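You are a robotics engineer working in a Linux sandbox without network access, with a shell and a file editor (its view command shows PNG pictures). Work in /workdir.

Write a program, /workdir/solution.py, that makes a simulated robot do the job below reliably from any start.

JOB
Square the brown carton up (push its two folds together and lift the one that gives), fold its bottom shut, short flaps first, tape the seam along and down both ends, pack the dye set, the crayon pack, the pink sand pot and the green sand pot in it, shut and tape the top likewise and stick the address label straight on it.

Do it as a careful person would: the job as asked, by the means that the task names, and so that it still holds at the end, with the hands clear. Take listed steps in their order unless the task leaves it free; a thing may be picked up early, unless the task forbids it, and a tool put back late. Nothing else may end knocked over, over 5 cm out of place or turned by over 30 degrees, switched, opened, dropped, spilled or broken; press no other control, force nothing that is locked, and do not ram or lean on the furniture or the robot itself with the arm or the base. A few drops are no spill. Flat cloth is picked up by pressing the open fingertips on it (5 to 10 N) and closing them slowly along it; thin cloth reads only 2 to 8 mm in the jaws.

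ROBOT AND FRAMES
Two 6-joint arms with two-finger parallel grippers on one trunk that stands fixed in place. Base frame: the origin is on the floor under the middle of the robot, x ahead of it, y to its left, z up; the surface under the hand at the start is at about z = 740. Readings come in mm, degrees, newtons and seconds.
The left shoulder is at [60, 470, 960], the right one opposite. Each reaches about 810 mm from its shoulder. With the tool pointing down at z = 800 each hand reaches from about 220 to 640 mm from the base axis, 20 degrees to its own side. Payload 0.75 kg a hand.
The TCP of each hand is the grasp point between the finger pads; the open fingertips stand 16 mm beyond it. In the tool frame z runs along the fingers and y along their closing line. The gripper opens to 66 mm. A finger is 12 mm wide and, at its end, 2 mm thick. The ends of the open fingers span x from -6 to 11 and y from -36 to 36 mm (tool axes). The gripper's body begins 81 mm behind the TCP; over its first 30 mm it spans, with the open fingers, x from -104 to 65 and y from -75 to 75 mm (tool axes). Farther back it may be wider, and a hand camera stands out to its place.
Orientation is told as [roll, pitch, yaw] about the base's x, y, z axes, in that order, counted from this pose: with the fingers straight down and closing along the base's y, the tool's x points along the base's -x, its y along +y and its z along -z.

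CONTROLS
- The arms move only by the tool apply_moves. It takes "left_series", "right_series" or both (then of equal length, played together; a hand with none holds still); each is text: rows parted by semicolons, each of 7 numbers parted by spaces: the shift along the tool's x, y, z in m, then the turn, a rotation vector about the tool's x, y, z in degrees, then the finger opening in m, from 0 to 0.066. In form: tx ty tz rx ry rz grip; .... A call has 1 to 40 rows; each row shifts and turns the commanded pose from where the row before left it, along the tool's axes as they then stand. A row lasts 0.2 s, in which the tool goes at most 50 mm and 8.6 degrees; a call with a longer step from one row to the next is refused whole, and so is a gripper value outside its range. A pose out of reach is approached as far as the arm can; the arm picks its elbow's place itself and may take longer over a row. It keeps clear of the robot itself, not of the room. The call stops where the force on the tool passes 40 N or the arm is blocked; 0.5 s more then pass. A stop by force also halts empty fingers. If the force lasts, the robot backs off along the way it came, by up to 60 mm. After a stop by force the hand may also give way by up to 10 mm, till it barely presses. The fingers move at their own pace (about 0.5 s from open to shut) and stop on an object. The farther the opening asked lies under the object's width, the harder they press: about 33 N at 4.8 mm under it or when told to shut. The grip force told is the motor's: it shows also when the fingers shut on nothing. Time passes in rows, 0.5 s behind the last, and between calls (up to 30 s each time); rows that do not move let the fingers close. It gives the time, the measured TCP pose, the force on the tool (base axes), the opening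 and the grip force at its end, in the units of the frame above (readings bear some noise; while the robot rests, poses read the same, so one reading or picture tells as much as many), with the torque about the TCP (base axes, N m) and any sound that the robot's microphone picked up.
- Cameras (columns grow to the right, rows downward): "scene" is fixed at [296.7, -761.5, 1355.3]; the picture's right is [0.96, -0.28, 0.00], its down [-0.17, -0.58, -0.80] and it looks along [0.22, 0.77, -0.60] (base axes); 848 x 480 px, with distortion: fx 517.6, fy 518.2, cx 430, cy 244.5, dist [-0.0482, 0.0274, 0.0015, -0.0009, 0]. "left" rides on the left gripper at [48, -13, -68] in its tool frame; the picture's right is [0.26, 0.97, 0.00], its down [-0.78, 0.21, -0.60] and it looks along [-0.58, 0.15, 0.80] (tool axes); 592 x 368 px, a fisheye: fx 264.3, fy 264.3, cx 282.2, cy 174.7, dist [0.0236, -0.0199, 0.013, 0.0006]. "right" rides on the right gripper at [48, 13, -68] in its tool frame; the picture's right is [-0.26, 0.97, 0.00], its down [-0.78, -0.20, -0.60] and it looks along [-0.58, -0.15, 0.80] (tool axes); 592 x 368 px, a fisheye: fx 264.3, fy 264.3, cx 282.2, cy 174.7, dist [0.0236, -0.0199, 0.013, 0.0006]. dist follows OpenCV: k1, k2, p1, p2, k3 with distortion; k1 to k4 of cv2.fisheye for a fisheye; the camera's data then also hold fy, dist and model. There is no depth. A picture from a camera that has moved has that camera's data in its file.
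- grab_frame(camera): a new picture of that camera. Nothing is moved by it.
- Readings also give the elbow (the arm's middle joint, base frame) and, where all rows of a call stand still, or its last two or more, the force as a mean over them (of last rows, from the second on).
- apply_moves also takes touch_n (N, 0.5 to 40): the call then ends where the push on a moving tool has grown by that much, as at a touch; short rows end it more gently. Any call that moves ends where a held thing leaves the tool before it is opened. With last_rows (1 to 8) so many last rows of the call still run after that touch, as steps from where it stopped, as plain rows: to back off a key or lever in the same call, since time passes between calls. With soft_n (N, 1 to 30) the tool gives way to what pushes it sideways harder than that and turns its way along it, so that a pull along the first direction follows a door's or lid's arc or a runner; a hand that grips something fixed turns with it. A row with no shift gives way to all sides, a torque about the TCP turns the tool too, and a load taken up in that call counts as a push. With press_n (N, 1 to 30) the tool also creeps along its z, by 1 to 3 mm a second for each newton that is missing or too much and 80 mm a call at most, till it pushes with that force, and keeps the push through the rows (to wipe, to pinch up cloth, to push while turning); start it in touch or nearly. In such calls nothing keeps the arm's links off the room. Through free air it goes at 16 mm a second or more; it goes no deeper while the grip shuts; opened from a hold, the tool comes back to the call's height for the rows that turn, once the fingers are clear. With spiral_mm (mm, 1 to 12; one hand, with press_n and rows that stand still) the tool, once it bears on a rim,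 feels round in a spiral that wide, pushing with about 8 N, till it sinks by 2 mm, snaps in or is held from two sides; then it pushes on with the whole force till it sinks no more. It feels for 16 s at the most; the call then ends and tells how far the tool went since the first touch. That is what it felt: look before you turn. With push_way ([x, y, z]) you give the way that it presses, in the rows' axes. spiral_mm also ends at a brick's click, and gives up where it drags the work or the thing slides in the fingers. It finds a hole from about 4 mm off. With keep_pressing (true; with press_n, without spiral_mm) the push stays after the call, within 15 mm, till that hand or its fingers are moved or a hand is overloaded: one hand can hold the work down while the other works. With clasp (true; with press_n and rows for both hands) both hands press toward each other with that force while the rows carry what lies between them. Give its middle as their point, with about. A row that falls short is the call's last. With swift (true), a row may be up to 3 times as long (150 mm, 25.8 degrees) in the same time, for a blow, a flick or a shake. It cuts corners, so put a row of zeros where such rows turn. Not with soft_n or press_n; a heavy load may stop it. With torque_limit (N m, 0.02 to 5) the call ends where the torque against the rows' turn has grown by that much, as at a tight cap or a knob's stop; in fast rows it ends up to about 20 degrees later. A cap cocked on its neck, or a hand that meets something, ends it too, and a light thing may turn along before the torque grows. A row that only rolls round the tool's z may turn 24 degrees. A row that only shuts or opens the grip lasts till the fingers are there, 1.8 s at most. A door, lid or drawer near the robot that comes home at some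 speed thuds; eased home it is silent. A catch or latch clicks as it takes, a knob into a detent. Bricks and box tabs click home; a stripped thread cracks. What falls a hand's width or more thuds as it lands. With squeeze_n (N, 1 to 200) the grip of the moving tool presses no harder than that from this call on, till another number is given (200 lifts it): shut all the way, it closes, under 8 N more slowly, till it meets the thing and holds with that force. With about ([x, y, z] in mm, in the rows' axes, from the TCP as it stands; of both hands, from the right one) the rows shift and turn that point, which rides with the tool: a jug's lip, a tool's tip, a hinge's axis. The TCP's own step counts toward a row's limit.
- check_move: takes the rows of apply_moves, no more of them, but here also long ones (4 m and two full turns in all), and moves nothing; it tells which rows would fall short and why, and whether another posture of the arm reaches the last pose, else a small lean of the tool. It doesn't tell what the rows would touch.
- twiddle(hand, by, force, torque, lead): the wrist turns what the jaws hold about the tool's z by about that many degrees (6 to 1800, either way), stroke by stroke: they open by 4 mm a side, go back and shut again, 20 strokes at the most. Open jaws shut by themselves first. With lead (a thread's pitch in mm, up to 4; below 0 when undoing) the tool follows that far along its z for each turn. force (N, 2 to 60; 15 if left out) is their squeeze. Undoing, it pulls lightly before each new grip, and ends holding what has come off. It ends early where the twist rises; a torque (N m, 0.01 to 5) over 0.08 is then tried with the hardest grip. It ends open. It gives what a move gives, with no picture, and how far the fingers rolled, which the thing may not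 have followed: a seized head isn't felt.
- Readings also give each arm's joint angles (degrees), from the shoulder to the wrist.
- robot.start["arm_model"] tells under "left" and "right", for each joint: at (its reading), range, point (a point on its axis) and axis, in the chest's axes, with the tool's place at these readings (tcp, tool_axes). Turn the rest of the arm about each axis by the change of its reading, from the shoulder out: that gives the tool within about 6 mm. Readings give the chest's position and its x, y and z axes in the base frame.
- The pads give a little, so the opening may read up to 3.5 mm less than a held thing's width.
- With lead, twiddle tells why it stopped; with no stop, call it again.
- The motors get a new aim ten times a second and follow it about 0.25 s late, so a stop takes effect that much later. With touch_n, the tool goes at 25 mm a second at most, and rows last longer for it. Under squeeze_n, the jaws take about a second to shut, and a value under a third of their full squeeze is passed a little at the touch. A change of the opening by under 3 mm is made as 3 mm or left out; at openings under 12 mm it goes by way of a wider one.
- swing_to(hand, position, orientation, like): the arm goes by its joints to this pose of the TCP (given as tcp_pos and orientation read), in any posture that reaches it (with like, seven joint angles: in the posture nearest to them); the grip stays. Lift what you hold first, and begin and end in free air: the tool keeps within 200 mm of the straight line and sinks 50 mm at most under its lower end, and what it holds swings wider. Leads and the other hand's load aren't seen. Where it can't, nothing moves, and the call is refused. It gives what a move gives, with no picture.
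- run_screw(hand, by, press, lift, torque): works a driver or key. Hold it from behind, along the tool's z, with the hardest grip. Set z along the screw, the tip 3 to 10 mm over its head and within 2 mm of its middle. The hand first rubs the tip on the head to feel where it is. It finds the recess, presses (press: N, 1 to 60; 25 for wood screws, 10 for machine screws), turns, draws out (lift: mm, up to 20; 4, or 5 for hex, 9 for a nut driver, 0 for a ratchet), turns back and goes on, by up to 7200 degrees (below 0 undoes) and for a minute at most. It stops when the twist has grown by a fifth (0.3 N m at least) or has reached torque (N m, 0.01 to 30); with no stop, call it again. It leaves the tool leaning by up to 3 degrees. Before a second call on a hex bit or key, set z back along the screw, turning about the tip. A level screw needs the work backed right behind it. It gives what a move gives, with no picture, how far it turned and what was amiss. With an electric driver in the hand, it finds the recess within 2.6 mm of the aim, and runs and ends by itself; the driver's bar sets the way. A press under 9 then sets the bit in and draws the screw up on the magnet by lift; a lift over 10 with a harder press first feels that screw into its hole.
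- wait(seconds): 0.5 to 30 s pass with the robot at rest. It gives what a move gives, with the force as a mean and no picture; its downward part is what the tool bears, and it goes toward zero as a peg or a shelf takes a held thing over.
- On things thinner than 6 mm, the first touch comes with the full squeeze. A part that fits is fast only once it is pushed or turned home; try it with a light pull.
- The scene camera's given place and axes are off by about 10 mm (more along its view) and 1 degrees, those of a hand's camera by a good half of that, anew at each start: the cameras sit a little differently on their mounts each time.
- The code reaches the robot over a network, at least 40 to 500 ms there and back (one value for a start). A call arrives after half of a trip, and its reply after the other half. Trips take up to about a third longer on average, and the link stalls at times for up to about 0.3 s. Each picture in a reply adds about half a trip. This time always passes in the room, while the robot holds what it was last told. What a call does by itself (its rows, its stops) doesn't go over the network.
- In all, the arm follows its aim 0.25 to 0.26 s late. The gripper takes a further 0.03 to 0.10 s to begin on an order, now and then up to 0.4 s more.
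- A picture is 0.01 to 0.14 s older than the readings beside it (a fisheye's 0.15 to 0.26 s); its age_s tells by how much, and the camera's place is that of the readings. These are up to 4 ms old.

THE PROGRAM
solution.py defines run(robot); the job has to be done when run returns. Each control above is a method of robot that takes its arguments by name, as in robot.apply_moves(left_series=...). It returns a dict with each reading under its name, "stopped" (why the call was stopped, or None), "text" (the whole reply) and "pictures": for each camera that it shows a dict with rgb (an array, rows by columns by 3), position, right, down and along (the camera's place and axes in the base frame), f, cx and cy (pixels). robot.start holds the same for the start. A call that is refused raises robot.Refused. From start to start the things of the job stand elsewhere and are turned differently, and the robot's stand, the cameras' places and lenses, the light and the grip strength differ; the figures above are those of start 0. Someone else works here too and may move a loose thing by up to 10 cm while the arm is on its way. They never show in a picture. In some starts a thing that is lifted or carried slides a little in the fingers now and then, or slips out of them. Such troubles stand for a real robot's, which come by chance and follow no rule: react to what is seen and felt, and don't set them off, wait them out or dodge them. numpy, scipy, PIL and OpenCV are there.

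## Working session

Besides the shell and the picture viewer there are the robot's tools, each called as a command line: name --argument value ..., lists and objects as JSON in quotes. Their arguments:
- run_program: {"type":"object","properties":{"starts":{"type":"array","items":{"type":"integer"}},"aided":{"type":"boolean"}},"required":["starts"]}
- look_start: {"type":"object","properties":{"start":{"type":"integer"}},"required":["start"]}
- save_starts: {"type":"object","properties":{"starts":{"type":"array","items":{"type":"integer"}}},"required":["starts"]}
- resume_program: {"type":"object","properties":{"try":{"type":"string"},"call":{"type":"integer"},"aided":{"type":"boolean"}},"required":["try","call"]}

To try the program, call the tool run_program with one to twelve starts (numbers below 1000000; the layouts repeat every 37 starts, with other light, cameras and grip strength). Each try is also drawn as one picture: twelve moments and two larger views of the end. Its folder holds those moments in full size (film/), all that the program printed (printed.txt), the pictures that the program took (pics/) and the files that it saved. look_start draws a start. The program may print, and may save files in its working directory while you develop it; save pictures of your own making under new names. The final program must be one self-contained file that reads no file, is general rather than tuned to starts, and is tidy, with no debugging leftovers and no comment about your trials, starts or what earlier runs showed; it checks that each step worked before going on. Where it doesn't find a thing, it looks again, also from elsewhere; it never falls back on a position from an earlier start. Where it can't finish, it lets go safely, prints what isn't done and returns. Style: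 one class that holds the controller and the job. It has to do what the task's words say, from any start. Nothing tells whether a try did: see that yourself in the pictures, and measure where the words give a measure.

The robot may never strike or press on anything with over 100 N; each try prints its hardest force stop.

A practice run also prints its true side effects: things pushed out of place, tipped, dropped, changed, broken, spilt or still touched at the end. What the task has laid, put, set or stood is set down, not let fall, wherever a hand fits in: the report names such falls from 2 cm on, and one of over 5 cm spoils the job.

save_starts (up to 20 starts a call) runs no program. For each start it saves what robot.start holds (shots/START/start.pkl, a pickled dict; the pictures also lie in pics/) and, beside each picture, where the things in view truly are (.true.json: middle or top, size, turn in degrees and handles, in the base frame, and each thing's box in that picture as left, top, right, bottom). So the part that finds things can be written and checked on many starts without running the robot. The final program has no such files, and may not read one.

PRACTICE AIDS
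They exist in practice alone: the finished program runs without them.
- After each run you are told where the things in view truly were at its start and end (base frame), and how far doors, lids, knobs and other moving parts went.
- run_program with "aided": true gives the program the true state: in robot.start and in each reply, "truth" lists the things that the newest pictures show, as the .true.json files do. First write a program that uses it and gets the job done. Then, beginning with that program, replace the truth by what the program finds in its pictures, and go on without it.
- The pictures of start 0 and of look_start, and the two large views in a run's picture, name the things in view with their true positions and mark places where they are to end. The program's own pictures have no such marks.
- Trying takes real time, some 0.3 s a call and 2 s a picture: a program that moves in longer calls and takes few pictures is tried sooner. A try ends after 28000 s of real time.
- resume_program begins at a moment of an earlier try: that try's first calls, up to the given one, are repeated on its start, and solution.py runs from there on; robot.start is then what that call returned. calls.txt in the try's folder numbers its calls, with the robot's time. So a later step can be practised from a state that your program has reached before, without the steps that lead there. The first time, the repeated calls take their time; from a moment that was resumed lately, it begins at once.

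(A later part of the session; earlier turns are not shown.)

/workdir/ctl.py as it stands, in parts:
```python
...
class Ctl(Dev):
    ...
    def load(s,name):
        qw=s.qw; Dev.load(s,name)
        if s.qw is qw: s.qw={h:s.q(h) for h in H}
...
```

View /workdir/v/a.png

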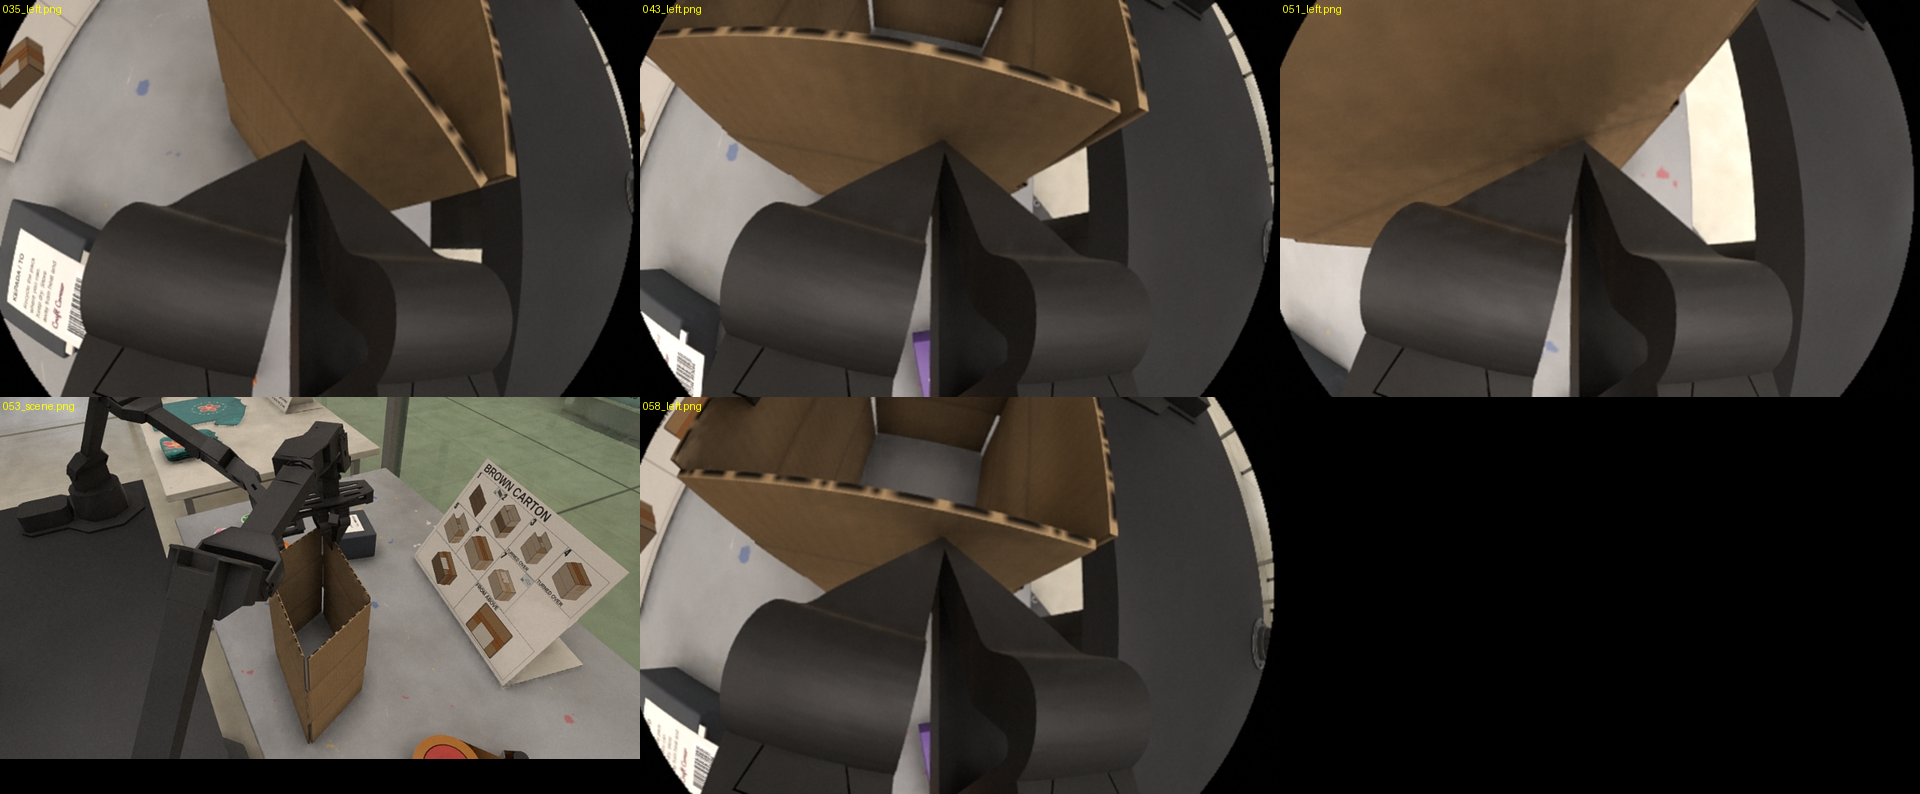

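```bash
cd /workdir; ls; ls runs | tail -5
```

```text
__pycache__
ctl.py
dry.py
last.sh
lg
lib.py
mont.py
ortho.py
pics
runs
shots
solution.py
st
start0
steps.py
v
022_start9
023_start9
024_start9
025_start9
026_start9
```

```bash
cd /workdir; cat lib.py; cat ctl.py; cat steps.py; cat solution.py; cat dry.py
```

```text
import numpy as np, time, os, pickle, cv2
from scipy.spatial.transform import Rotation as Rot
np.set_printoptions(precision=1,suppress=True,linewidth=200)
R0=np.diag([-1.,1,-1])
def V(*a): return np.array(a,float)
X,Y,Z=np.eye(3)
def unit(v): return np.asarray(v,float)/np.linalg.norm(v)
def ori(o): return Rot.from_euler('xyz',o,degrees=True).as_matrix()@R0
def rpy(R): return Rot.from_matrix(R@R0).as_euler('xyz',degrees=True)
def rot(ax,deg): return Rot.from_rotvec(unit(ax)*np.radians(deg)).as_matrix()
def rvec(R): return np.degrees(Rot.from_matrix(R).as_rotvec())
def frame(z,y=None,x=None):
    z=unit(z)
    if y is not None:
        x=unit(np.cross(y,z)); y=np.cross(z,x)
    else:
        y=unit(np.cross(z,x)); x=np.cross(y,z)
    return np.column_stack([x,y,z])
LIM=np.array([[-175,175],[-104,70],[2,178],[-175,175],[-105,126],[-175,175]],float)
def ik(h,p,R,flip=False):
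    """joint angles (6) ; None when out of reach"""
    if h=='left':
        M=np.diag([1.,-1,1]); p=M@p; R=M@R@M
    w=p-200*R[:,2]-V(60,-470,960)
    q1=np.degrees(np.arctan2(w[1],w[0])); r=np.hypot(w[0],w[1]); d=np.hypot(r,w[2])
    a,b=305.94,300
    if d>a+b-0.5: return None
    el=np.degrees(np.arccos((d*d-a*a-b*b)/(2*a*b)))
    up=np.degrees(np.arctan2(r,w[2]))-np.degrees(np.arccos((a*a+d*d-b*b)/(2*a*d)))
    q2=up-11.31; q3=el+11.31
    F=rot(Z,q1)@rot(Y,q2+q3)
    e=Rot.from_matrix(F.T@R).as_euler('ZYZ',degrees=True)
    if flip: e=V((e[0]+360)%360-180,-e[1],(e[2]+360)%360-180)
    return V(q1,q2,q3,*e)
def fk(h,q):
    F=rot(Z,q[0])@rot(Y,q[1]); e=V(60,-470,960)+F@V(60,0,300)
    F=F@rot(Y,q[2]); w=e+F@V(0,0,300)
    R=F@rot(Z,q[3])@rot(Y,q[4])@rot(Z,q[5]); p=w+200*R[:,2]
    if h=='left':
        M=np.diag([1.,-1,1]); return M@p,M@R@M,M@e,M@w
    return p,R,e,w
def jac(h,q):
    p,R=fk(h,q)[:2];J=np.zeros((6,6))
    for i in range(6):
        d=q.copy();d[i]+=.01;p1,R1=fk(h,d)[:2];J[:3,i]=(p1-p)/1000/np.radians(.01);J[3:,i]=rvec(R1@R.T)/.01
    return J
KQ=V(72,300,260,70,90,9)
def loaded(h,p,R,F,at=None):
    q=ik(h,p,R);M=np.zeros(3) if at is None else np.cross((at-p)/1000,F)
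    return fk(h,q+np.degrees(jac(h,q).T@np.r_[F,M]/KQ))[:2]
CAM={'right':(V(48,13,-68),V(-.26,.97,0),V(-.58,-.15,.8)),'left':(V(48,-13,-68),V(.26,.97,0),V(-.58,.15,.8))}
def cam_axes(c): return np.array([c['right'],c['down'],c['along']],float)
def project(c,P):
    q=(np.atleast_2d(P)-np.array(c['position']))@cam_axes(c).T
    K=np.array([[c['f'],0,c['cx']],[0,c['fy'],c['cy']],[0,0,1.]]);d=np.array(c['dist'],float)
    if c['model']=='fisheye':
        r=np.hypot(q[:,0],q[:,1])+1e-9; t=np.arctan2(r,q[:,2]); td=t*(1+d[0]*t**2+d[1]*t**4+d[2]*t**6+d[3]*t**8)
        return np.column_stack([c['cx']+c['f']*td*q[:,0]/r,c['cy']+c['fy']*td*q[:,1]/r])
    return cv2.projectPoints(q,np.zeros(3),np.zeros(3),K,d)[0][:,0]
def rays(c,uv):
    uv=np.atleast_2d(np.array(uv,float));d=np.array(c['dist'],float)
    if c['model']=='fisheye':
        x=(uv[:,0]-c['cx'])/c['f'];y=(uv[:,1]-c['cy'])/c['fy'];td=np.hypot(x,y)+1e-9;t=td.copy()
        for _ in range(8): t=td/(1+d[0]*t**2+d[1]*t**4+d[2]*t**6+d[3]*t**8)
        q=np.column_stack([np.sin(t)*x/td,np.sin(t)*y/td,np.cos(t)])
    else:
        K=np.array([[c['f'],0,c['cx']],[0,c['fy'],c['cy']],[0,0,1.]])
        n=cv2.undistortPoints(uv[:,None],K,d)[:,0];q=np.column_stack([n,np.ones(len(n))]);q/=np.linalg.norm(q,axis=1)[:,None]
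    return q@cam_axes(c)
def on_plane(c,uv,z):
    r=rays(c,uv);p=np.array(c['position']);return p+r*((z-p[2])/r[:,2])[:,None]
H=('left','right')
def tool(tip,R): return tip-16*R[:,2]
def tilt(d,deg): return -Z*np.cos(np.radians(deg))+unit(d)*np.sin(np.radians(deg))
class Dev:
    def __init__(s,robot):
        import sys; sys.stdout=open('log.txt','w',buffering=1)
        s.robot=robot; s.r=robot.start; s.n=0; s.log=[]
        s.cmd={h:s.pose(h) for h in H}; s.grip={h:66. for h in H}; s.T={}; s.note(s.r)
    def note(s,r):
        for t in r.get('truth',[]) : s.T[t['name']]=t
    def pose(s,h): return V(*s.r[h+'_tcp_pos']),ori(s.r[h+'_orientation'])
    def force(s,h): return V(*s.r[h+'_wrist_force'])
    def q(s,h): return np.delete(V(*s.r[h+'_joint angles']),2)
    def call(s,name,**kw):
        r=getattr(s.robot,name)(**kw); s.n+=1; s.note(r)
        if 'left_tcp_pos' in r: s.r=r
        return r
    def show(s,hs=H,tag=''):
        for h in hs:
            print(f"[{s.n}] {tag} {h[0]} p={s.pose(h)[0]} e={s.pose(h)[0]-s.cmd[h][0]} eo={rvec(s.pose(h)[1]@s.cmd[h][1].T)} F={s.force(h)} g={s.r[h+'_grip_width']}/{s.r[h+'_grasp_force']}", (s.r['stopped'] or '')[:60], s.r.get('sound',''))
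    def path(s,step=30,turn=7,hold=0,quiet=False,**kw):
        """left=/right= lists of (p,R[,grip]) played together"""
        hs=[h for h in H if h in kw]; W={h:kw.pop(h) for h in hs}
        pts={h:[] for h in hs}; cur={h:(*s.cmd[h],s.grip[h]) for h in hs}
        for i in range(len(W[hs[0]])):
            nx={h:tuple(W[h][i][k] if k<len(W[h][i]) and W[h][i][k] is not None else cur[h][k] for k in range(3)) for h in hs}
            n=max(1,int(np.ceil(max(max(np.linalg.norm(nx[h][0]-cur[h][0])/step,np.linalg.norm(rvec(cur[h][1].T@nx[h][1]))/turn) for h in hs)-1e-6)))
            for h in hs:
                rv=np.radians(rvec(cur[h][1].T@nx[h][1]))
                for k in range(1,n+1): pts[h].append((cur[h][0]+(nx[h][0]-cur[h][0])*k/n,cur[h][1]@Rot.from_rotvec(rv*k/n).as_matrix(),nx[h][2]))
            cur=nx
        for h in hs: pts[h]+=[pts[h][-1]]*hold
        for h in hs:
            for p1,R1,g in pts[h]:
                q=ik(h,p1,R1)
                if q is None or q[1]>70 or q[2]>178 or q[4]>126: raise RuntimeError(f'unreachable {h} {p1} {rpy(R1)} {q}')
        for a in range(0,len(pts[hs[0]]),40):
            ser={}
            for h in hs:
                rows=[];p,R=s.cmd[h]
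                for p1,R1,g in pts[h][a:a+40]:
                    rows.append(' '.join('%.6f'%v for v in [*(R.T@(p1-p)/1000),*rvec(R.T@R1),g/1000])); p,R=p1,R1
                ser[h+'_series']=';'.join(rows); s.cmd[h]=(p,R); s.grip[h]=g
            r=s.call('apply_moves',**ser,**kw)
            if not quiet: s.show(hs)
            for h in hs: s.log.append((h,s.cmd[h],s.q(h),s.force(h),V(*s.r[h+'_ft_torque']),bool(r['stopped']) or bool(kw)))
            pickle.dump(s.log,open('data.pk','wb'))
            extra=[k for k in r if not any(k.startswith(x) for x in('left_','right_','chest','left joints','right joints')) and k not in('stopped','text','time_s','truth','pictures','stops so far') and not k.startswith('stopped in')]
            if extra: print('    ',str({k:r[k] for k in extra})[:250])
            if any('out of reach' in k for k in extra): r['stopped']=r['stopped'] or 'short'
            if r['stopped'] or 'press_n' in kw or 'soft_n' in kw:
                for h in hs: s.cmd[h]=s.pose(h)
                if r['stopped']: return r
        return r
    def go(s,h,p=None,R=None,g=None,**kw): return s.path(**{h:[(p,R,g)]},**kw)
    def by(s,h,d,**kw): return s.go(h,s.cmd[h][0]+V(*d),**kw)
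    def settle(s,h,p,n=2,tol=1.5):
        for i in range(n):
            e=p-s.pose(h)[0]
            if np.linalg.norm(e)<tol: break
            s.by(h,e)
    def touch(s,h,d,n=5,step=4,**kw):
        r=s.by(h,d,step=step,touch_n=n,**kw); return s.pose(h)[0] if r['stopped'] else None
    def pic(s,cam,tag=None):
        r=s.call('grab_frame',camera=cam); c=r['pictures'][cam]
        name=f'{s.n:03d}_{cam}'+('_'+tag if tag else '')
        pickle.dump((c,r.get('truth'),{k:v for k,v in s.r.items() if k not in('pictures','truth')}),open(name+'.pkl','wb'))
        return c
    def carton(s):
        o=[]
        for k,t in s.T.items():
            if k.startswith('brown carton ') and 'now' in t: o.append(f"{''.join(w[0] for w in k.split()[2:])}={t['now']:.0f}")
        t=s.T.get('brown carton',{}); print('    carton',t.get('centre'),t.get('yaw'),t.get('tilt'),' '.join(sorted(o)))
    def save(s,name):
        pickle.dump({k:v for k,v in s.__dict__.items() if k not in('robot',)},open(f'/workdir/st/{name}.pkl','wb')); print('SAVED',name,'call',s.n,os.getcwd())
    def load(s,name):
        s.__dict__.update(pickle.load(open(f'/workdir/st/{name}.pkl','rb')))
from lib import *
LAG=V(.17,.58,.36,.2,.2,.25); BIAS=V(0,-.25,0,0,0,0)
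def slerp(A,B,t): return A@Rot.from_rotvec(np.radians(rvec(A.T@B))*t).as_matrix()
def iknear(h,p,R,near):
    q=ik(h,p,R)
    if q is None: return None
    c=[q,q*V(1,1,1,1,-1,1)+V(0,0,0,180,0,180)]; c=[near+(x-near+180)%360-180 for x in c]
    return min(c,key=lambda x:np.abs(x-near)[3:].sum())
class W:
    def __init__(s,p=None,R=None,g=None,F=None): s.p,s.R,s.g,s.F=p,R,g,F
class Ctl(Dev):
    def __init__(s,robot):
        Dev.__init__(s,robot)
        s.want={h:s.pose(h) for h in H}; s.qw={h:s.q(h) for h in H}; s.F={h:np.zeros(3) for h in H}; s.way={h:np.zeros(6) for h in H}; s.trim={h:BIAS.copy() for h in H}
    def show(s,hs=H,tag=''):
        for h in hs:
            print(f"[{s.n}|{s.r['time_s']:.0f}] {tag} {h[0]} p={s.pose(h)[0]} e={s.pose(h)[0]-s.want[h][0]} eo={rvec(s.pose(h)[1]@s.want[h][1].T)} F={s.force(h)} g={s.r[h+'_grip_width']}/{s.r[h+'_grasp_force']}", (s.r['stopped'] or '')[:60], s.r.get('sound',''))
    def joints(s,h,p,R,near=None):
        near=s.qw[h] if near is None else near
        q=iknear(h,p,R,near)
        if q is None or (q<LIM[:,0]).any() or (q>LIM[:,1]).any(): raise RuntimeError(f'unreachable {h} {p} {rpy(R)} {q}')
        return q
    def swing(s,h,p,R,flip=False):
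        q=ik(h,p,R,flip); print('swing',s.q(h),'->',q)
        r=s.call('swing_to',hand=h,position=[float(x) for x in p],orientation=[float(x) for x in rpy(R)],like=[float(x) for x in np.insert(q,2,0)])
        s.reset(h); s.want[h]=s.cmd[h]=(p,R); s.show([h]); print(s.q(h))
    def move(s,step=30,turn=6,hold=0,quiet=False,fstep=6,comp=True,**kw):
        hs=[h for h in H if h in kw]; Ws={h:kw.pop(h) for h in hs}
        Ws={h:w if isinstance(w,list) else [w] for h,w in Ws.items()}
        n=max(len(w) for w in Ws.values()); Ws={h:w+[W()]*(n-len(w)) for h,w in Ws.items()}
        cur={h:(*s.want[h],s.grip[h],s.F[h]) for h in hs}; pts={h:[] for h in hs}
        for i in range(n):
            nx={h:tuple(c if v is None else v for v,c in zip((Ws[h][i].p,Ws[h][i].R,Ws[h][i].g,Ws[h][i].F),cur[h])) for h in hs}
            m=max(1,int(np.ceil(max(max(np.linalg.norm(nx[h][0]-cur[h][0])/step,np.linalg.norm(rvec(cur[h][1].T@nx[h][1]))/turn,np.linalg.norm(nx[h][3]-cur[h][3])/fstep) for h in hs)-1e-6)))
            for h in hs:
                a,b=cur[h],nx[h]
                for k in range(1,m+1): t=k/m; pts[h].append((a[0]+(b[0]-a[0])*t,slerp(a[1],b[1],t),b[2],a[3]+(b[3]-a[3])*t))
            cur=nx
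        seq={}
        for h in hs:
            q0=s.joints(h,*s.want[h]); way=s.way[h]; seq[h]=[]
            for p,R,g,F in pts[h]+[pts[h][-1]]*hold:
                q=s.joints(h,p,R,q0); way=np.clip(way+(q-q0)/.12,-1,1) if comp else way; q0=q
                qc=q+s.trim[h]+way*LAG+(np.degrees(jac(h,q)[:3].T@F/KQ) if F.any() else 0)
                seq[h].append((*fk(h,qc)[:2],g,(p,R),F,way,q))
        rows={h:[] for h in hs}; last={h:s.cmd[h] for h in hs}
        for i in range(len(seq[hs[0]])):
            m=int(max(max(np.linalg.norm(seq[h][i][0]-last[h][0])/49,np.linalg.norm(rvec(last[h][1].T@seq[h][i][1]))/8.4) for h in hs))+1
            for h in hs:
                e=seq[h][i]
                for k in range(1,m+1): rows[h].append((last[h][0]+(e[0]-last[h][0])*k/m,slerp(last[h][1],e[1],k/m),*e[2:]))
                last[h]=e[:2]
        for a in range(0,len(rows[hs[0]]),40):
            ser={}
            for h in hs:
                txt=[];p,R=s.cmd[h]
                for p1,R1,g,want,F,way,q in rows[h][a:a+40]:
                    txt.append(' '.join('%.6f'%v for v in [*(R.T@(p1-p)/1000),*rvec(R.T@R1),g/1000])); p,R=p1,R1
                ser[h+'_series']=';'.join(txt); s.cmd[h]=(p,R); s.grip[h]=g; s.want[h]=want; s.F[h]=F; s.way[h]=way; s.qw[h]=q
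            r=s.call('apply_moves',**ser,**kw)
            if not quiet or r['stopped']: s.show(hs)
            extra=[k for k in r if not any(k.startswith(x) for x in('left_','right_','chest','left joints','right joints')) and k not in('stopped','text','time_s','truth','pictures','stops so far') and not k.startswith('stopped in')]
            if extra: print('    ',str({k:r[k] for k in extra})[:250])
            if any('out of reach' in k for k in extra): r['stopped']=r['stopped'] or 'short'
            if r['stopped'] or 'press_n' in kw or 'soft_n' in kw:
                for h in hs: s.reset(h)
                if r['stopped']: return r
        return r
    def reset(s,h):
        s.cmd[h]=s.want[h]=s.pose(h); s.qw[h]=s.q(h); s.F[h]=np.zeros(3); s.way[h]=np.zeros(6)
    def go(s,h,p=None,R=None,g=None,F=None,**kw): return s.move(**{h:W(p,R,g,F)},**kw)
    def by(s,h,d,g=None,F=None,**kw): return s.go(h,s.want[h][0]+V(*d),g=g,F=F,**kw)
    def settle(s,hs=H,n=2,tol=1.2,quiet=True):
        if isinstance(hs,str): hs=[hs]
        for i in range(n):
            todo=[h for h in hs if np.linalg.norm(s.pose(h)[0]-s.want[h][0])>tol]
            if not todo: break
            for h in todo:
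                e=s.joints(h,*s.want[h])-iknear(h,*s.pose(h),s.qw[h]); big=np.abs(e)>.08
                s.trim[h]=s.trim[h]+np.where(big,e,0); s.way[h]=np.where(big,np.sign(e),s.way[h])
            s.move(**{h:W() for h in todo},quiet=quiet,hold=1)
    def touch(s,h,d,n=5,step=4,**kw):
        r=s.by(h,d,step=step,touch_n=n,**kw); return s.pose(h)[0] if r['stopped'] else None
    def load(s,name):
        qw=s.qw; Dev.load(s,name)
        if s.qw is qw: s.qw={h:s.q(h) for h in H}
    def C(s):
        t=s.T['brown carton']; a=rot(Z,t['yaw'])@X; return V(*t['centre']),a
    def gunpose(s):
        t=s.T['red tape gun']; G=V(*t['centre']); hd=V(*t['handles'][0])-G
        from scipy.optimize import least_squares
        R0_=s.pose('right')[1]@s.Rtg
        def f(x):
            R=Rot.from_rotvec(x).as_matrix()@R0_
            return np.r_[R@V(-93.4,-17,0)-hd,(np.degrees(np.arccos(R[2,2]))-t['tilt']),np.hypot(*R[:2,0])*((np.degrees(np.arctan2(R[1,0],R[0,0]))-t['yaw']+180)%360-180)]
        R=Rot.from_rotvec(least_squares(f,np.zeros(3)).x).as_matrix()@R0_
        return G,R
    def gunfix(s,tag=''):
        G,R=s.gunpose(); p,T=s.pose('right'); ro=G+R@V(141,-50,0)
        print('   gun',tag,'roller',ro,'in tool',T.T@(ro-p),'slip(u,v,w)',rvec(s.Rtg.T@T.T@R),'alpha %.0f'%np.degrees(np.arcsin(-R[2,0])),'w',np.round(R[:,2]*57.3))
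        return T.T@(ro-p),T.T@R
def gunR(d,al):
    u=-(np.cos(np.radians(al))*d+np.sin(np.radians(al))*Z); w=np.cross(Z,d); return np.column_stack([u,np.cross(w,u),w])
from ctl import *
def square(s,bl=30,br=42,Fc=22,Fd=15,top=95):
    C,a=s.C(); C[2]=740
    L=C-110*a; Rr=C+260*a
    RL=frame(tilt(a,bl),x=-a); RR=frame(tilt(-a,br),x=a)
    s.move(left=W(tool(L-22*a+50*Z,RL),RL,66),right=W(tool(Rr+22*a+50*Z,RR),RR,66),quiet=True)
    s.move(left=W(tool(L-22*a+25*Z,RL)),right=W(tool(Rr+22*a+25*Z,RR)),step=10,quiet=True)
    for h in H: s.touch(h,-35*Z)
    s.move(left=W(s.want['left'][0]+15*a,F=-2*Z),right=W(s.want['right'][0]-20*a,F=-2*Z),step=4,quiet=True)
    s.move(left=[W(F=-Fd*Z),W(F=-Fd*Z+(Fc-8)*a)],right=[W(),W(F=-Fc*a)],fstep=4,quiet=True)
    p0=s.want['right'][0]
    def arc(t): t=np.radians(t); return p0+150*((np.cos(t)-1)*a+(np.sin(t)-.035)*Z)
    s.move(right=W(arc(12)),step=4,quiet=True);s.carton()
    s.move(right=[W(arc(20),F=-12*a),W(arc(30),F=-6*a)],left=W(F=-10*Z+4*a),step=8,quiet=True)
    s.move(right=[W(arc(38),F=-3*a-Z),W(arc(45))],left=W(F=-2*Z),step=10,quiet=True)
    tip=s.want['left'][0]+16*RL[:,2]; RL2=frame(tilt(a,55),x=-a)
    s.move(left=W(tool(tip+8*Z,RL2),RL2,F=0*Z),turn=4,quiet=True)
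    s.move(right=[W(arc(t)) for t in np.linspace(53,top,6)],step=12,quiet=True);s.carton()
    s.call('wait',seconds=10)
    s.move(right=[W(arc(t),F=0*Z) for t in np.linspace(top-8,45,6)]+[W(arc(45)+30*a)],step=15,quiet=True)
    s.move(left=[W(s.want['left'][0]+20*Z-10*a),W(s.want['left'][0]+200*Z-40*a,RL)],right=W(s.want['right'][0]+100*Z+20*a),quiet=True);s.carton()
def ang(s,n): return s.T['brown carton '+n]['now']
def standup(s,End=V(455,-100,0)):
    C,a=s.C(); C[2]=740; b=rot(Z,-90)@a; th=np.radians(ang(s,'left wall')); zb=5+150*np.sin(th)
    E=C+(150*np.cos(th)-50)*a+124*b+zb*Z
    Rf=frame(-b,x=a); Rp=lambda g: rot(-a,g)@Rf; R=Rp(35)
    s.move(right=[W(E+130*Z+60*a,Rp(80)),W(tool(E-7*b+80*Z,R),R),W(tool(E-7*b+14*Z,R))],quiet=True)
    s.go('right',tool(E-28*b,R),step=12); P=tool(E-34*b+26*Z,R); s.go('right',P,g=0,step=8); s.carton()
    pts=[]
    for g in np.linspace(42,90,6):
        t=(g-35)/55; p=P+(End-P)*t; gg=np.radians(90*t**.7); p[2]=740+233*np.sin(gg)+(P[2]-740)*np.cos(gg)+8; pts.append(W(p,Rp(g)))
    for k in (0,2,4): s.move(right=pts[k:k+2],step=15,turn=4); s.carton()
def geo(s):
    """standing carton: corner B (back-left), a along back wall to the right, f outward of back wall"""
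    t=s.T['brown carton back wall']; a=rot(Z,s.T['brown carton']['yaw'])@X; f=rot(Z,90)@a
    c=V(*t['centre']); c[2]=0; return c-110*a-1.75*f,a,f
import sys; sys.path.insert(0,'/workdir')
from steps import *
def run(robot):
    s=Ctl(robot); s.load('held'); B,a,f=geo(s); print(B,a,f)
    def pt(th,r,out,z):
        th=np.radians(th); d=-np.cos(th)*a-np.sin(th)*f; n=-np.sin(th)*a+np.cos(th)*f
        return B+r*d+out*n+z*Z
    R=frame(tilt(a,50),x=Z)
    s.move(left=[W(tool(pt(45,110,60,1010),R),R,0),W(tool(pt(45,110,30,945),R))]); s.pic('left')
    for th in (45,55,65,75,85,92):
        s.go('left',tool(pt(th,105,8,945),R),step=8); s.carton()
    s.pic('left')
    for ph in (20,40,60,80,100,120):
        p=np.radians(ph); r=45
        s.go('left',tool(pt(90,95,-r*np.sin(p)+8*np.cos(p),908+r*np.cos(p)+8*np.sin(p)),R),step=8); s.carton()
    s.pic('left'); s.pic('scene')
    s.call('wait',seconds=10); s.save('lfold')
    s.by('left',30*Z-10*a,step=8);s.carton()
    s.by('left',50*Z-40*a,step=8);s.carton()
    s.pic('left'); s.call('wait',seconds=5); s.carton()
"""kinematic dry run of solution.py: python3 dry.py [start|state]"""
import sys,pickle,json,runpy,os,copy
sys.path.insert(0,'/workdir')
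from ctl import *
class Mock:
    class Refused(Exception): pass
    def __init__(s,arg):
        s.shot=pickle.load(open('/workdir/shots/9/start.pkl','rb'))
        if arg.isdigit():
            s.shot=pickle.load(open(f'/workdir/shots/{arg}/start.pkl','rb')); s.start=dict(s.shot); T={}
            for c in ('scene','left','right'):
                for t in json.load(open(f'/workdir/shots/{arg}/pics/000_{c}.true.json'))['things']: T[t['name']]=t
            s.start['truth']=list(T.values())
        else:
            d=pickle.load(open(f'/workdir/st/{arg}.pkl','rb')); s.start=d['r']; s.start['truth']=list(d['T'].values())
        s.r=dict(s.start); s.r['stopped']=None
        s.P={h:(V(*s.r[h+'_tcp_pos']),ori(s.r[h+'_orientation'])) for h in H}
        if not arg.isdigit(): s.P=dict(d['cmd'])
        s.Q={h:np.delete(V(*s.r[h+'_joint angles']),2) for h in H}
    def apply_moves(s,**kw):
        s.r=dict(s.r); n=0
        for h in H:
            if h+'_series' in kw:
                p,R=s.P[h]; rows=kw[h+'_series'].split(';'); n=len(rows)
                for row in rows:
                    v=V(*map(float,row.split())); p=p+R@v[:3]*1000; R=R@Rot.from_rotvec(np.radians(v[3:6])).as_matrix(); s.Q[h]=iknear(h,p,R,s.Q[h])
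                s.P[h]=(p,R); s.r[h+'_tcp_pos']=list(p); s.r[h+'_orientation']=list(rpy(R)); s.r[h+'_joint angles']=list(np.insert(s.Q[h],2,0))
        s.r['time_s']+=n*.2+.8
        return s.r
    def wait(s,seconds): s.r['time_s']+=seconds; return s.r
    def grab_frame(s,camera): return {'pictures':{camera:s.shot['pictures'][camera]}}
os.makedirs('/tmp/dry',exist_ok=True); os.chdir('/tmp/dry')
Dev.save=lambda s,n:None
m=Mock(sys.argv[1] if len(sys.argv)>1 else '9')
runpy.run_path('/workdir/solution.py')['run'](m)
print('dry ok, time',m.r['time_s'],file=sys.stderr)
```

```bash
cd /workdir
cat runs/026_start9/log.txt | cut -c1-220; ls runs/026_start9 runs/026_start9/pics v; cat shots/9/pics/000_scene.true.json | python3 -c "
import json,sys
for t in json.load(sys.stdin)['things']: print(t)"
```

```text
[468.8 -47.4   0. ] [-0.1 -1.   0. ] [ 1.  -0.1  0. ]
[24|66]  l p=[421.4  70.  956.7] e=[-2.7  0.9  1.4] eo=[-0.  -0.1 -0.4] F=[ 0.6 -0.1  2. ] g=0.0/16.8  
[26|68]  l p=[412.9  56.5 954.9] e=[ 2.7  5.1 -0.4] eo=[0.1 0.2 0.6] F=[ 5.9 -2.9 -0.6] g=0.0/16.2  
    carton [359.0, -42.0, 864.0] -96.0 90 bbf=2 btf=0 bw=134 fbf=0 ftf=1 lbf=1 ltf=-1 lw=46 rbf=-0 rtf=-0 rw=46
[27|70]  l p=[400.4  44.7 953.3] e=[ 4.4  5.  -2. ] eo=[0.2 0.2 0.5] F=[ 7.1 -4.1 -0.7] g=0.0/16.3  
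    carton [342.0, -58.0, 864.0] -96.0 90 bbf=2 btf=0 bw=125 fbf=0 ftf=1 lbf=3 ltf=-1 lw=55 rbf=-0 rtf=-0 rw=55
[28|71]  l p=[387.6  31.  953. ] e=[ 3.4  5.3 -2.3] eo=[0.3 0.3 0.5] F=[ 6.1 -3.  -2.1] g=0.0/16.2  
    carton [326.0, -80.0, 864.0] -96.0 90 bbf=2 btf=0 bw=115 fbf=0 ftf=1 lbf=3 ltf=-1 lw=65 rbf=-0 rtf=-0 rw=65
[29|72]  l p=[378.5  14.6 955.8] e=[3.6 4.7 0.5] eo=[ 0.2 -0.1  0.4] F=[-3.4  6.   1. ] g=0.0/16.7  
    carton [315.0, -103.0, 864.0] -96.0 90 bbf=2 btf=0 bw=105 fbf=0 ftf=1 lbf=3 ltf=-1 lw=75 rbf=-0 rtf=-0 rw=75
[30|74]  l p=[372.3  -2.1 956.3] e=[3.8 5.2 1. ] eo=[ 0.2 -0.1  0.4] F=[-3.8  6.7  0.9] g=0.0/16.4  
    carton [308.0, -126.0, 864.0] -96.0 90 bbf=2 btf=0 bw=96 fbf=0 ftf=1 lbf=4 ltf=-1 lw=84 rbf=-0 rtf=-0 rw=84
[31|75]  l p=[368.5 -13.9 956.3] e=[2.6 6.  1. ] eo=[ 0.2 -0.1  0.3] F=[-3.7  6.6  0.6] g=0.0/16.1  
    carton [306.0, -143.0, 864.0] -96.0 90 bbf=2 btf=0 bw=89 fbf=0 ftf=1 lbf=4 ltf=-1 lw=91 rbf=-0 rtf=-0 rw=84
[33|77]  l p=[377.9 -27.3 962.9] e=[ 3.2  5.8 -0.4] eo=[ 0.4 -0.3  0.4] F=[-5.1  7.4 -0.4] g=0.0/16.9  
    carton [305.0, -160.0, 864.0] -96.0 90 bbf=2 btf=0 bw=83 fbf=0 ftf=1 lbf=6 ltf=-1 lw=97 rbf=-0 rtf=-0 rw=97
[34|78]  l p=[374.9 -43.  956.6] e=[ 1.7  5.  -1.3] eo=[ 0.7 -0.1  0.1] F=[-4.4  8.3  1. ] g=0.0/16.5  
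    carton [307.0, -184.0, 864.0] -96.0 90 bbf=1 btf=0 bw=74 fbf=0 ftf=1 lbf=5 ltf=-1 lw=106 rbf=-0 rtf=-0 rw=97
[35|79]  l p=[373.  -56.5 946.8] e=[ 1.1  3.6 -0.9] eo=[ 0.7 -0.1 -0.1] F=[-5.2  8.8  0.3] g=0.0/16.7  
    carton [312.0, -203.0, 864.0] -96.0 90 bbf=0 btf=0 bw=67 fbf=0 ftf=1 lbf=5 ltf=-1 lw=113 rbf=-0 rtf=-0 rw=97
[36|80]  l p=[370.5 -66.2 933.6] e=[-0.6  1.8 -0.4] eo=[ 0.5 -0.2 -0.3] F=[-5.7  7.5  1.1] g=0.0/16.3  
    carton [317.0, -216.0, 864.0] -96.0 90 bbf=1 btf=1 bw=62 fbf=0 ftf=0 lbf=3 ltf=-1 lw=118 rbf=-0 rtf=-0 rw=97
[37|81]  l p=[369.5 -69.  918.2] e=[-1.3  1.8 -0.1] eo=[ 0.4 -0.6 -0.4] F=[0.7 1.2 2.2] g=0.0/16.7  
    carton [319.0, -219.0, 864.0] -96.0 90 bbf=1 btf=1 bw=61 fbf=0 ftf=0 lbf=2 ltf=-1 lw=119 rbf=-0 rtf=-0 rw=97
[38|83]  l p=[370.6 -70.1 916.8] e=[-0.5 -2.1 14.1] eo=[-1.  -0.9 -0.3] F=[-0.7  1.9 10.3] g=0.0/17.2  
    carton [320.0, -219.0, 864.0] -95.0 90 bbf=2 btf=2 bw=61 fbf=0 ftf=0 lbf=1 ltf=-1 lw=119 rbf=-0 rtf=-0 rw=97
SAVED lfold call 41 /workdir/runs/026_start9
[42|96]  l p=[372.7 -54.9 925. ] e=[ 0.6  3.2 -7.7] eo=[ 0.8  0.3 -0.1] F=[ 4.2 -6.  -3.7] g=0.0/16.8  
    carton [314.0, -203.0, 864.0] -95.0 90 bbf=2 btf=2 bw=67 fbf=0 ftf=-0 lbf=1 ltf=-1 lw=113 rbf=-0 rtf=-0 rw=97
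[43|98]  l p=[377.  -14.4 977.1] e=[ 0.7  3.9 -5.6] eo=[ 0.5  0.2 -0.1] F=[ 5.6 -6.2 -2. ] g=0.0/17.0  
    carton [308.0, -145.0, 864.0] -95.0 90 bbf=2 btf=2 bw=90 fbf=0 ftf=-0 lbf=1 ltf=-1 lw=90 rbf=-0 rtf=-0 rw=90
    carton [308.0, -145.0, 864.0] -95.0 90 bbf=2 btf=2 bw=90 fbf=0 ftf=-0 lbf=1 ltf=-1 lw=90 rbf=-0 rtf=-0 rw=90
runs/026_start9:
025_left.pkl
032_left.pkl
039_left.pkl
040_scene.pkl
044_left.pkl
calls.txt
film
film.png
log.txt
pics
printed.txt
solution.py

runs/026_start9/pics:
035_left.json
035_left.png
043_left.json
043_left.png
051_left.json
051_left.png
053_scene.json
053_scene.png
058_left.json
058_left.png

v:
a.png
b.png
c.png
{'name': 'brown carton', 'centre': [437.0, -64.0, 742.0], 'size': [220.0, 96.0, 4.0], 'yaw': -93.0, 'tilt': 0, 'foot_top_z': [740.0, 743.0]}
{'name': 'dye set', 'centre': [321.0, 134.0, 756.0], 'size': [100.0, 50.0, 32.0], 'yaw': 102.0, 'tilt': 0, 'foot_top_z': [740.0, 772.0], 'box': [289, 215, 341, 266]}
{'name': 'brown carton inside', 'top': [395.0, -62.0, 818.0], 'size': [208.0, 138.0], 'yaw': -93.0}
{'name': 'crayon pack', 'centre': [460.0, 193.0, 751.0], 'size': [92.0, 52.0, 22.0], 'yaw': 107.0, 'tilt': 0, 'foot_top_z': [740.0, 762.0], 'box': [348, 185, 397, 224]}
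{'name': 'sand pot', 'centre': [335.0, 304.0, 759.0], 'size': [50.0, 50.0, 38.0], 'yaw': -78.0, 'tilt': 0, 'foot_top_z': [740.0, 778.0], 'box': [287, 174, 310, 202]}
{'name': 'sand pot', 'centre': [422.0, 339.0, 759.0], 'size': [50.0, 50.0, 38.0], 'yaw': -13.0, 'tilt': 0, 'foot_top_z': [740.0, 778.0], 'box': [319, 155, 343, 182]}
{'name': 'address label', 'centre': [611.0, 151.0, 815.0], 'size': [76.0, 114.0, 0.0], 'yaw': -103.0, 'tilt': 0, 'foot_top_z': [814.0, 816.0], 'box': [417, 156, 483, 185]}
{'name': 'brown carton left bottom flap', 'centre': [356.0, -25.0, 748.0], 'handles': [[325.0, -47.0, 749.0]], 'moves': 'turns', 'axis': [-0.05, -1.0, 0.03], 'pivot': [394.0, -27.0, 748.0], 'now': 0.0, 'shut_open': [90.0, 0.0], 'box': [330, 260, 397, 331]}
{'name': 'brown carton front bottom flap', 'centre': [351.0, -60.0, 742.0], 'handles': [[323.0, -23.0, 742.0]], 'moves': 'turns', 'axis': [0.05, 1.0, 0.0], 'pivot': [389.0, -62.0, 742.0], 'now': 0.0, 'shut_open': [90.0, 0.0], 'box': [328, 274, 395, 369]}
{'name': 'brown carton left wall', 'centre': [439.0, -29.0, 748.0], 'moves': 'turns', 'axis': [-1.0, 0.05, 0.0], 'pivot': [435.0, -104.0, 749.0], 'now': 2.0, 'shut_open': [90.0, 0.0], 'box': [370, 247, 448, 317]}
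{'name': 'brown carton back bottom flap', 'centre': [343.0, -209.0, 751.0], 'handles': [[311.0, -243.0, 751.0]], 'moves': 'turns', 'axis': [-0.05, -1.0, 0.0], 'pivot': [381.0, -211.0, 751.0], 'now': 0.0, 'shut_open': [90.0, 0.0], 'box': [351, 319, 451, 452]}
{'name': 'brown carton left top flap', 'centre': [521.0, -33.0, 748.0], 'handles': [[551.0, -35.0, 748.0]], 'moves': 'turns', 'axis': [0.05, 1.0, -0.03], 'pivot': [483.0, -31.0, 748.0], 'now': 0.0, 'shut_open': [90.0, 0.0], 'box': [416, 237, 488, 300]}
{'name': 'brown carton back wall', 'centre': [429.0, -214.0, 751.0], 'moves': 'turns', 'axis': [-1.0, 0.05, 0.0], 'pivot': [423.0, -324.0, 749.0], 'now': 178.0, 'shut_open': [90.0, 0.0], 'box': [396, 300, 515, 434]}
{'name': 'brown carton front top flap', 'centre': [523.0, -69.0, 742.0], 'handles': [[553.0, -70.0, 742.0]], 'moves': 'turns', 'axis': [-0.05, -1.0, 0.0], 'pivot': [485.0, -67.0, 742.0], 'now': 0.0, 'shut_open': [90.0, 0.0], 'box': [451, 238, 489, 301]}
{'name': 'brown carton right bottom flap', 'centre': [345.0, -245.0, 744.0], 'handles': [[316.0, -219.0, 744.0]], 'moves': 'turns', 'axis': [0.05, 1.0, -0.03], 'pivot': [383.0, -247.0, 744.0], 'now': -0.0, 'shut_open': [90.0, 0.0], 'box': [401, 432, 451, 453]}
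{'name': 'brown carton right wall', 'centre': [427.0, -249.0, 744.0], 'moves': 'turns', 'axis': [-1.0, 0.05, 0.0], 'pivot': [431.0, -174.0, 743.0], 'now': 2.0, 'shut_open': [90.0, 0.0], 'box': [454, 411, 512, 435]}
```

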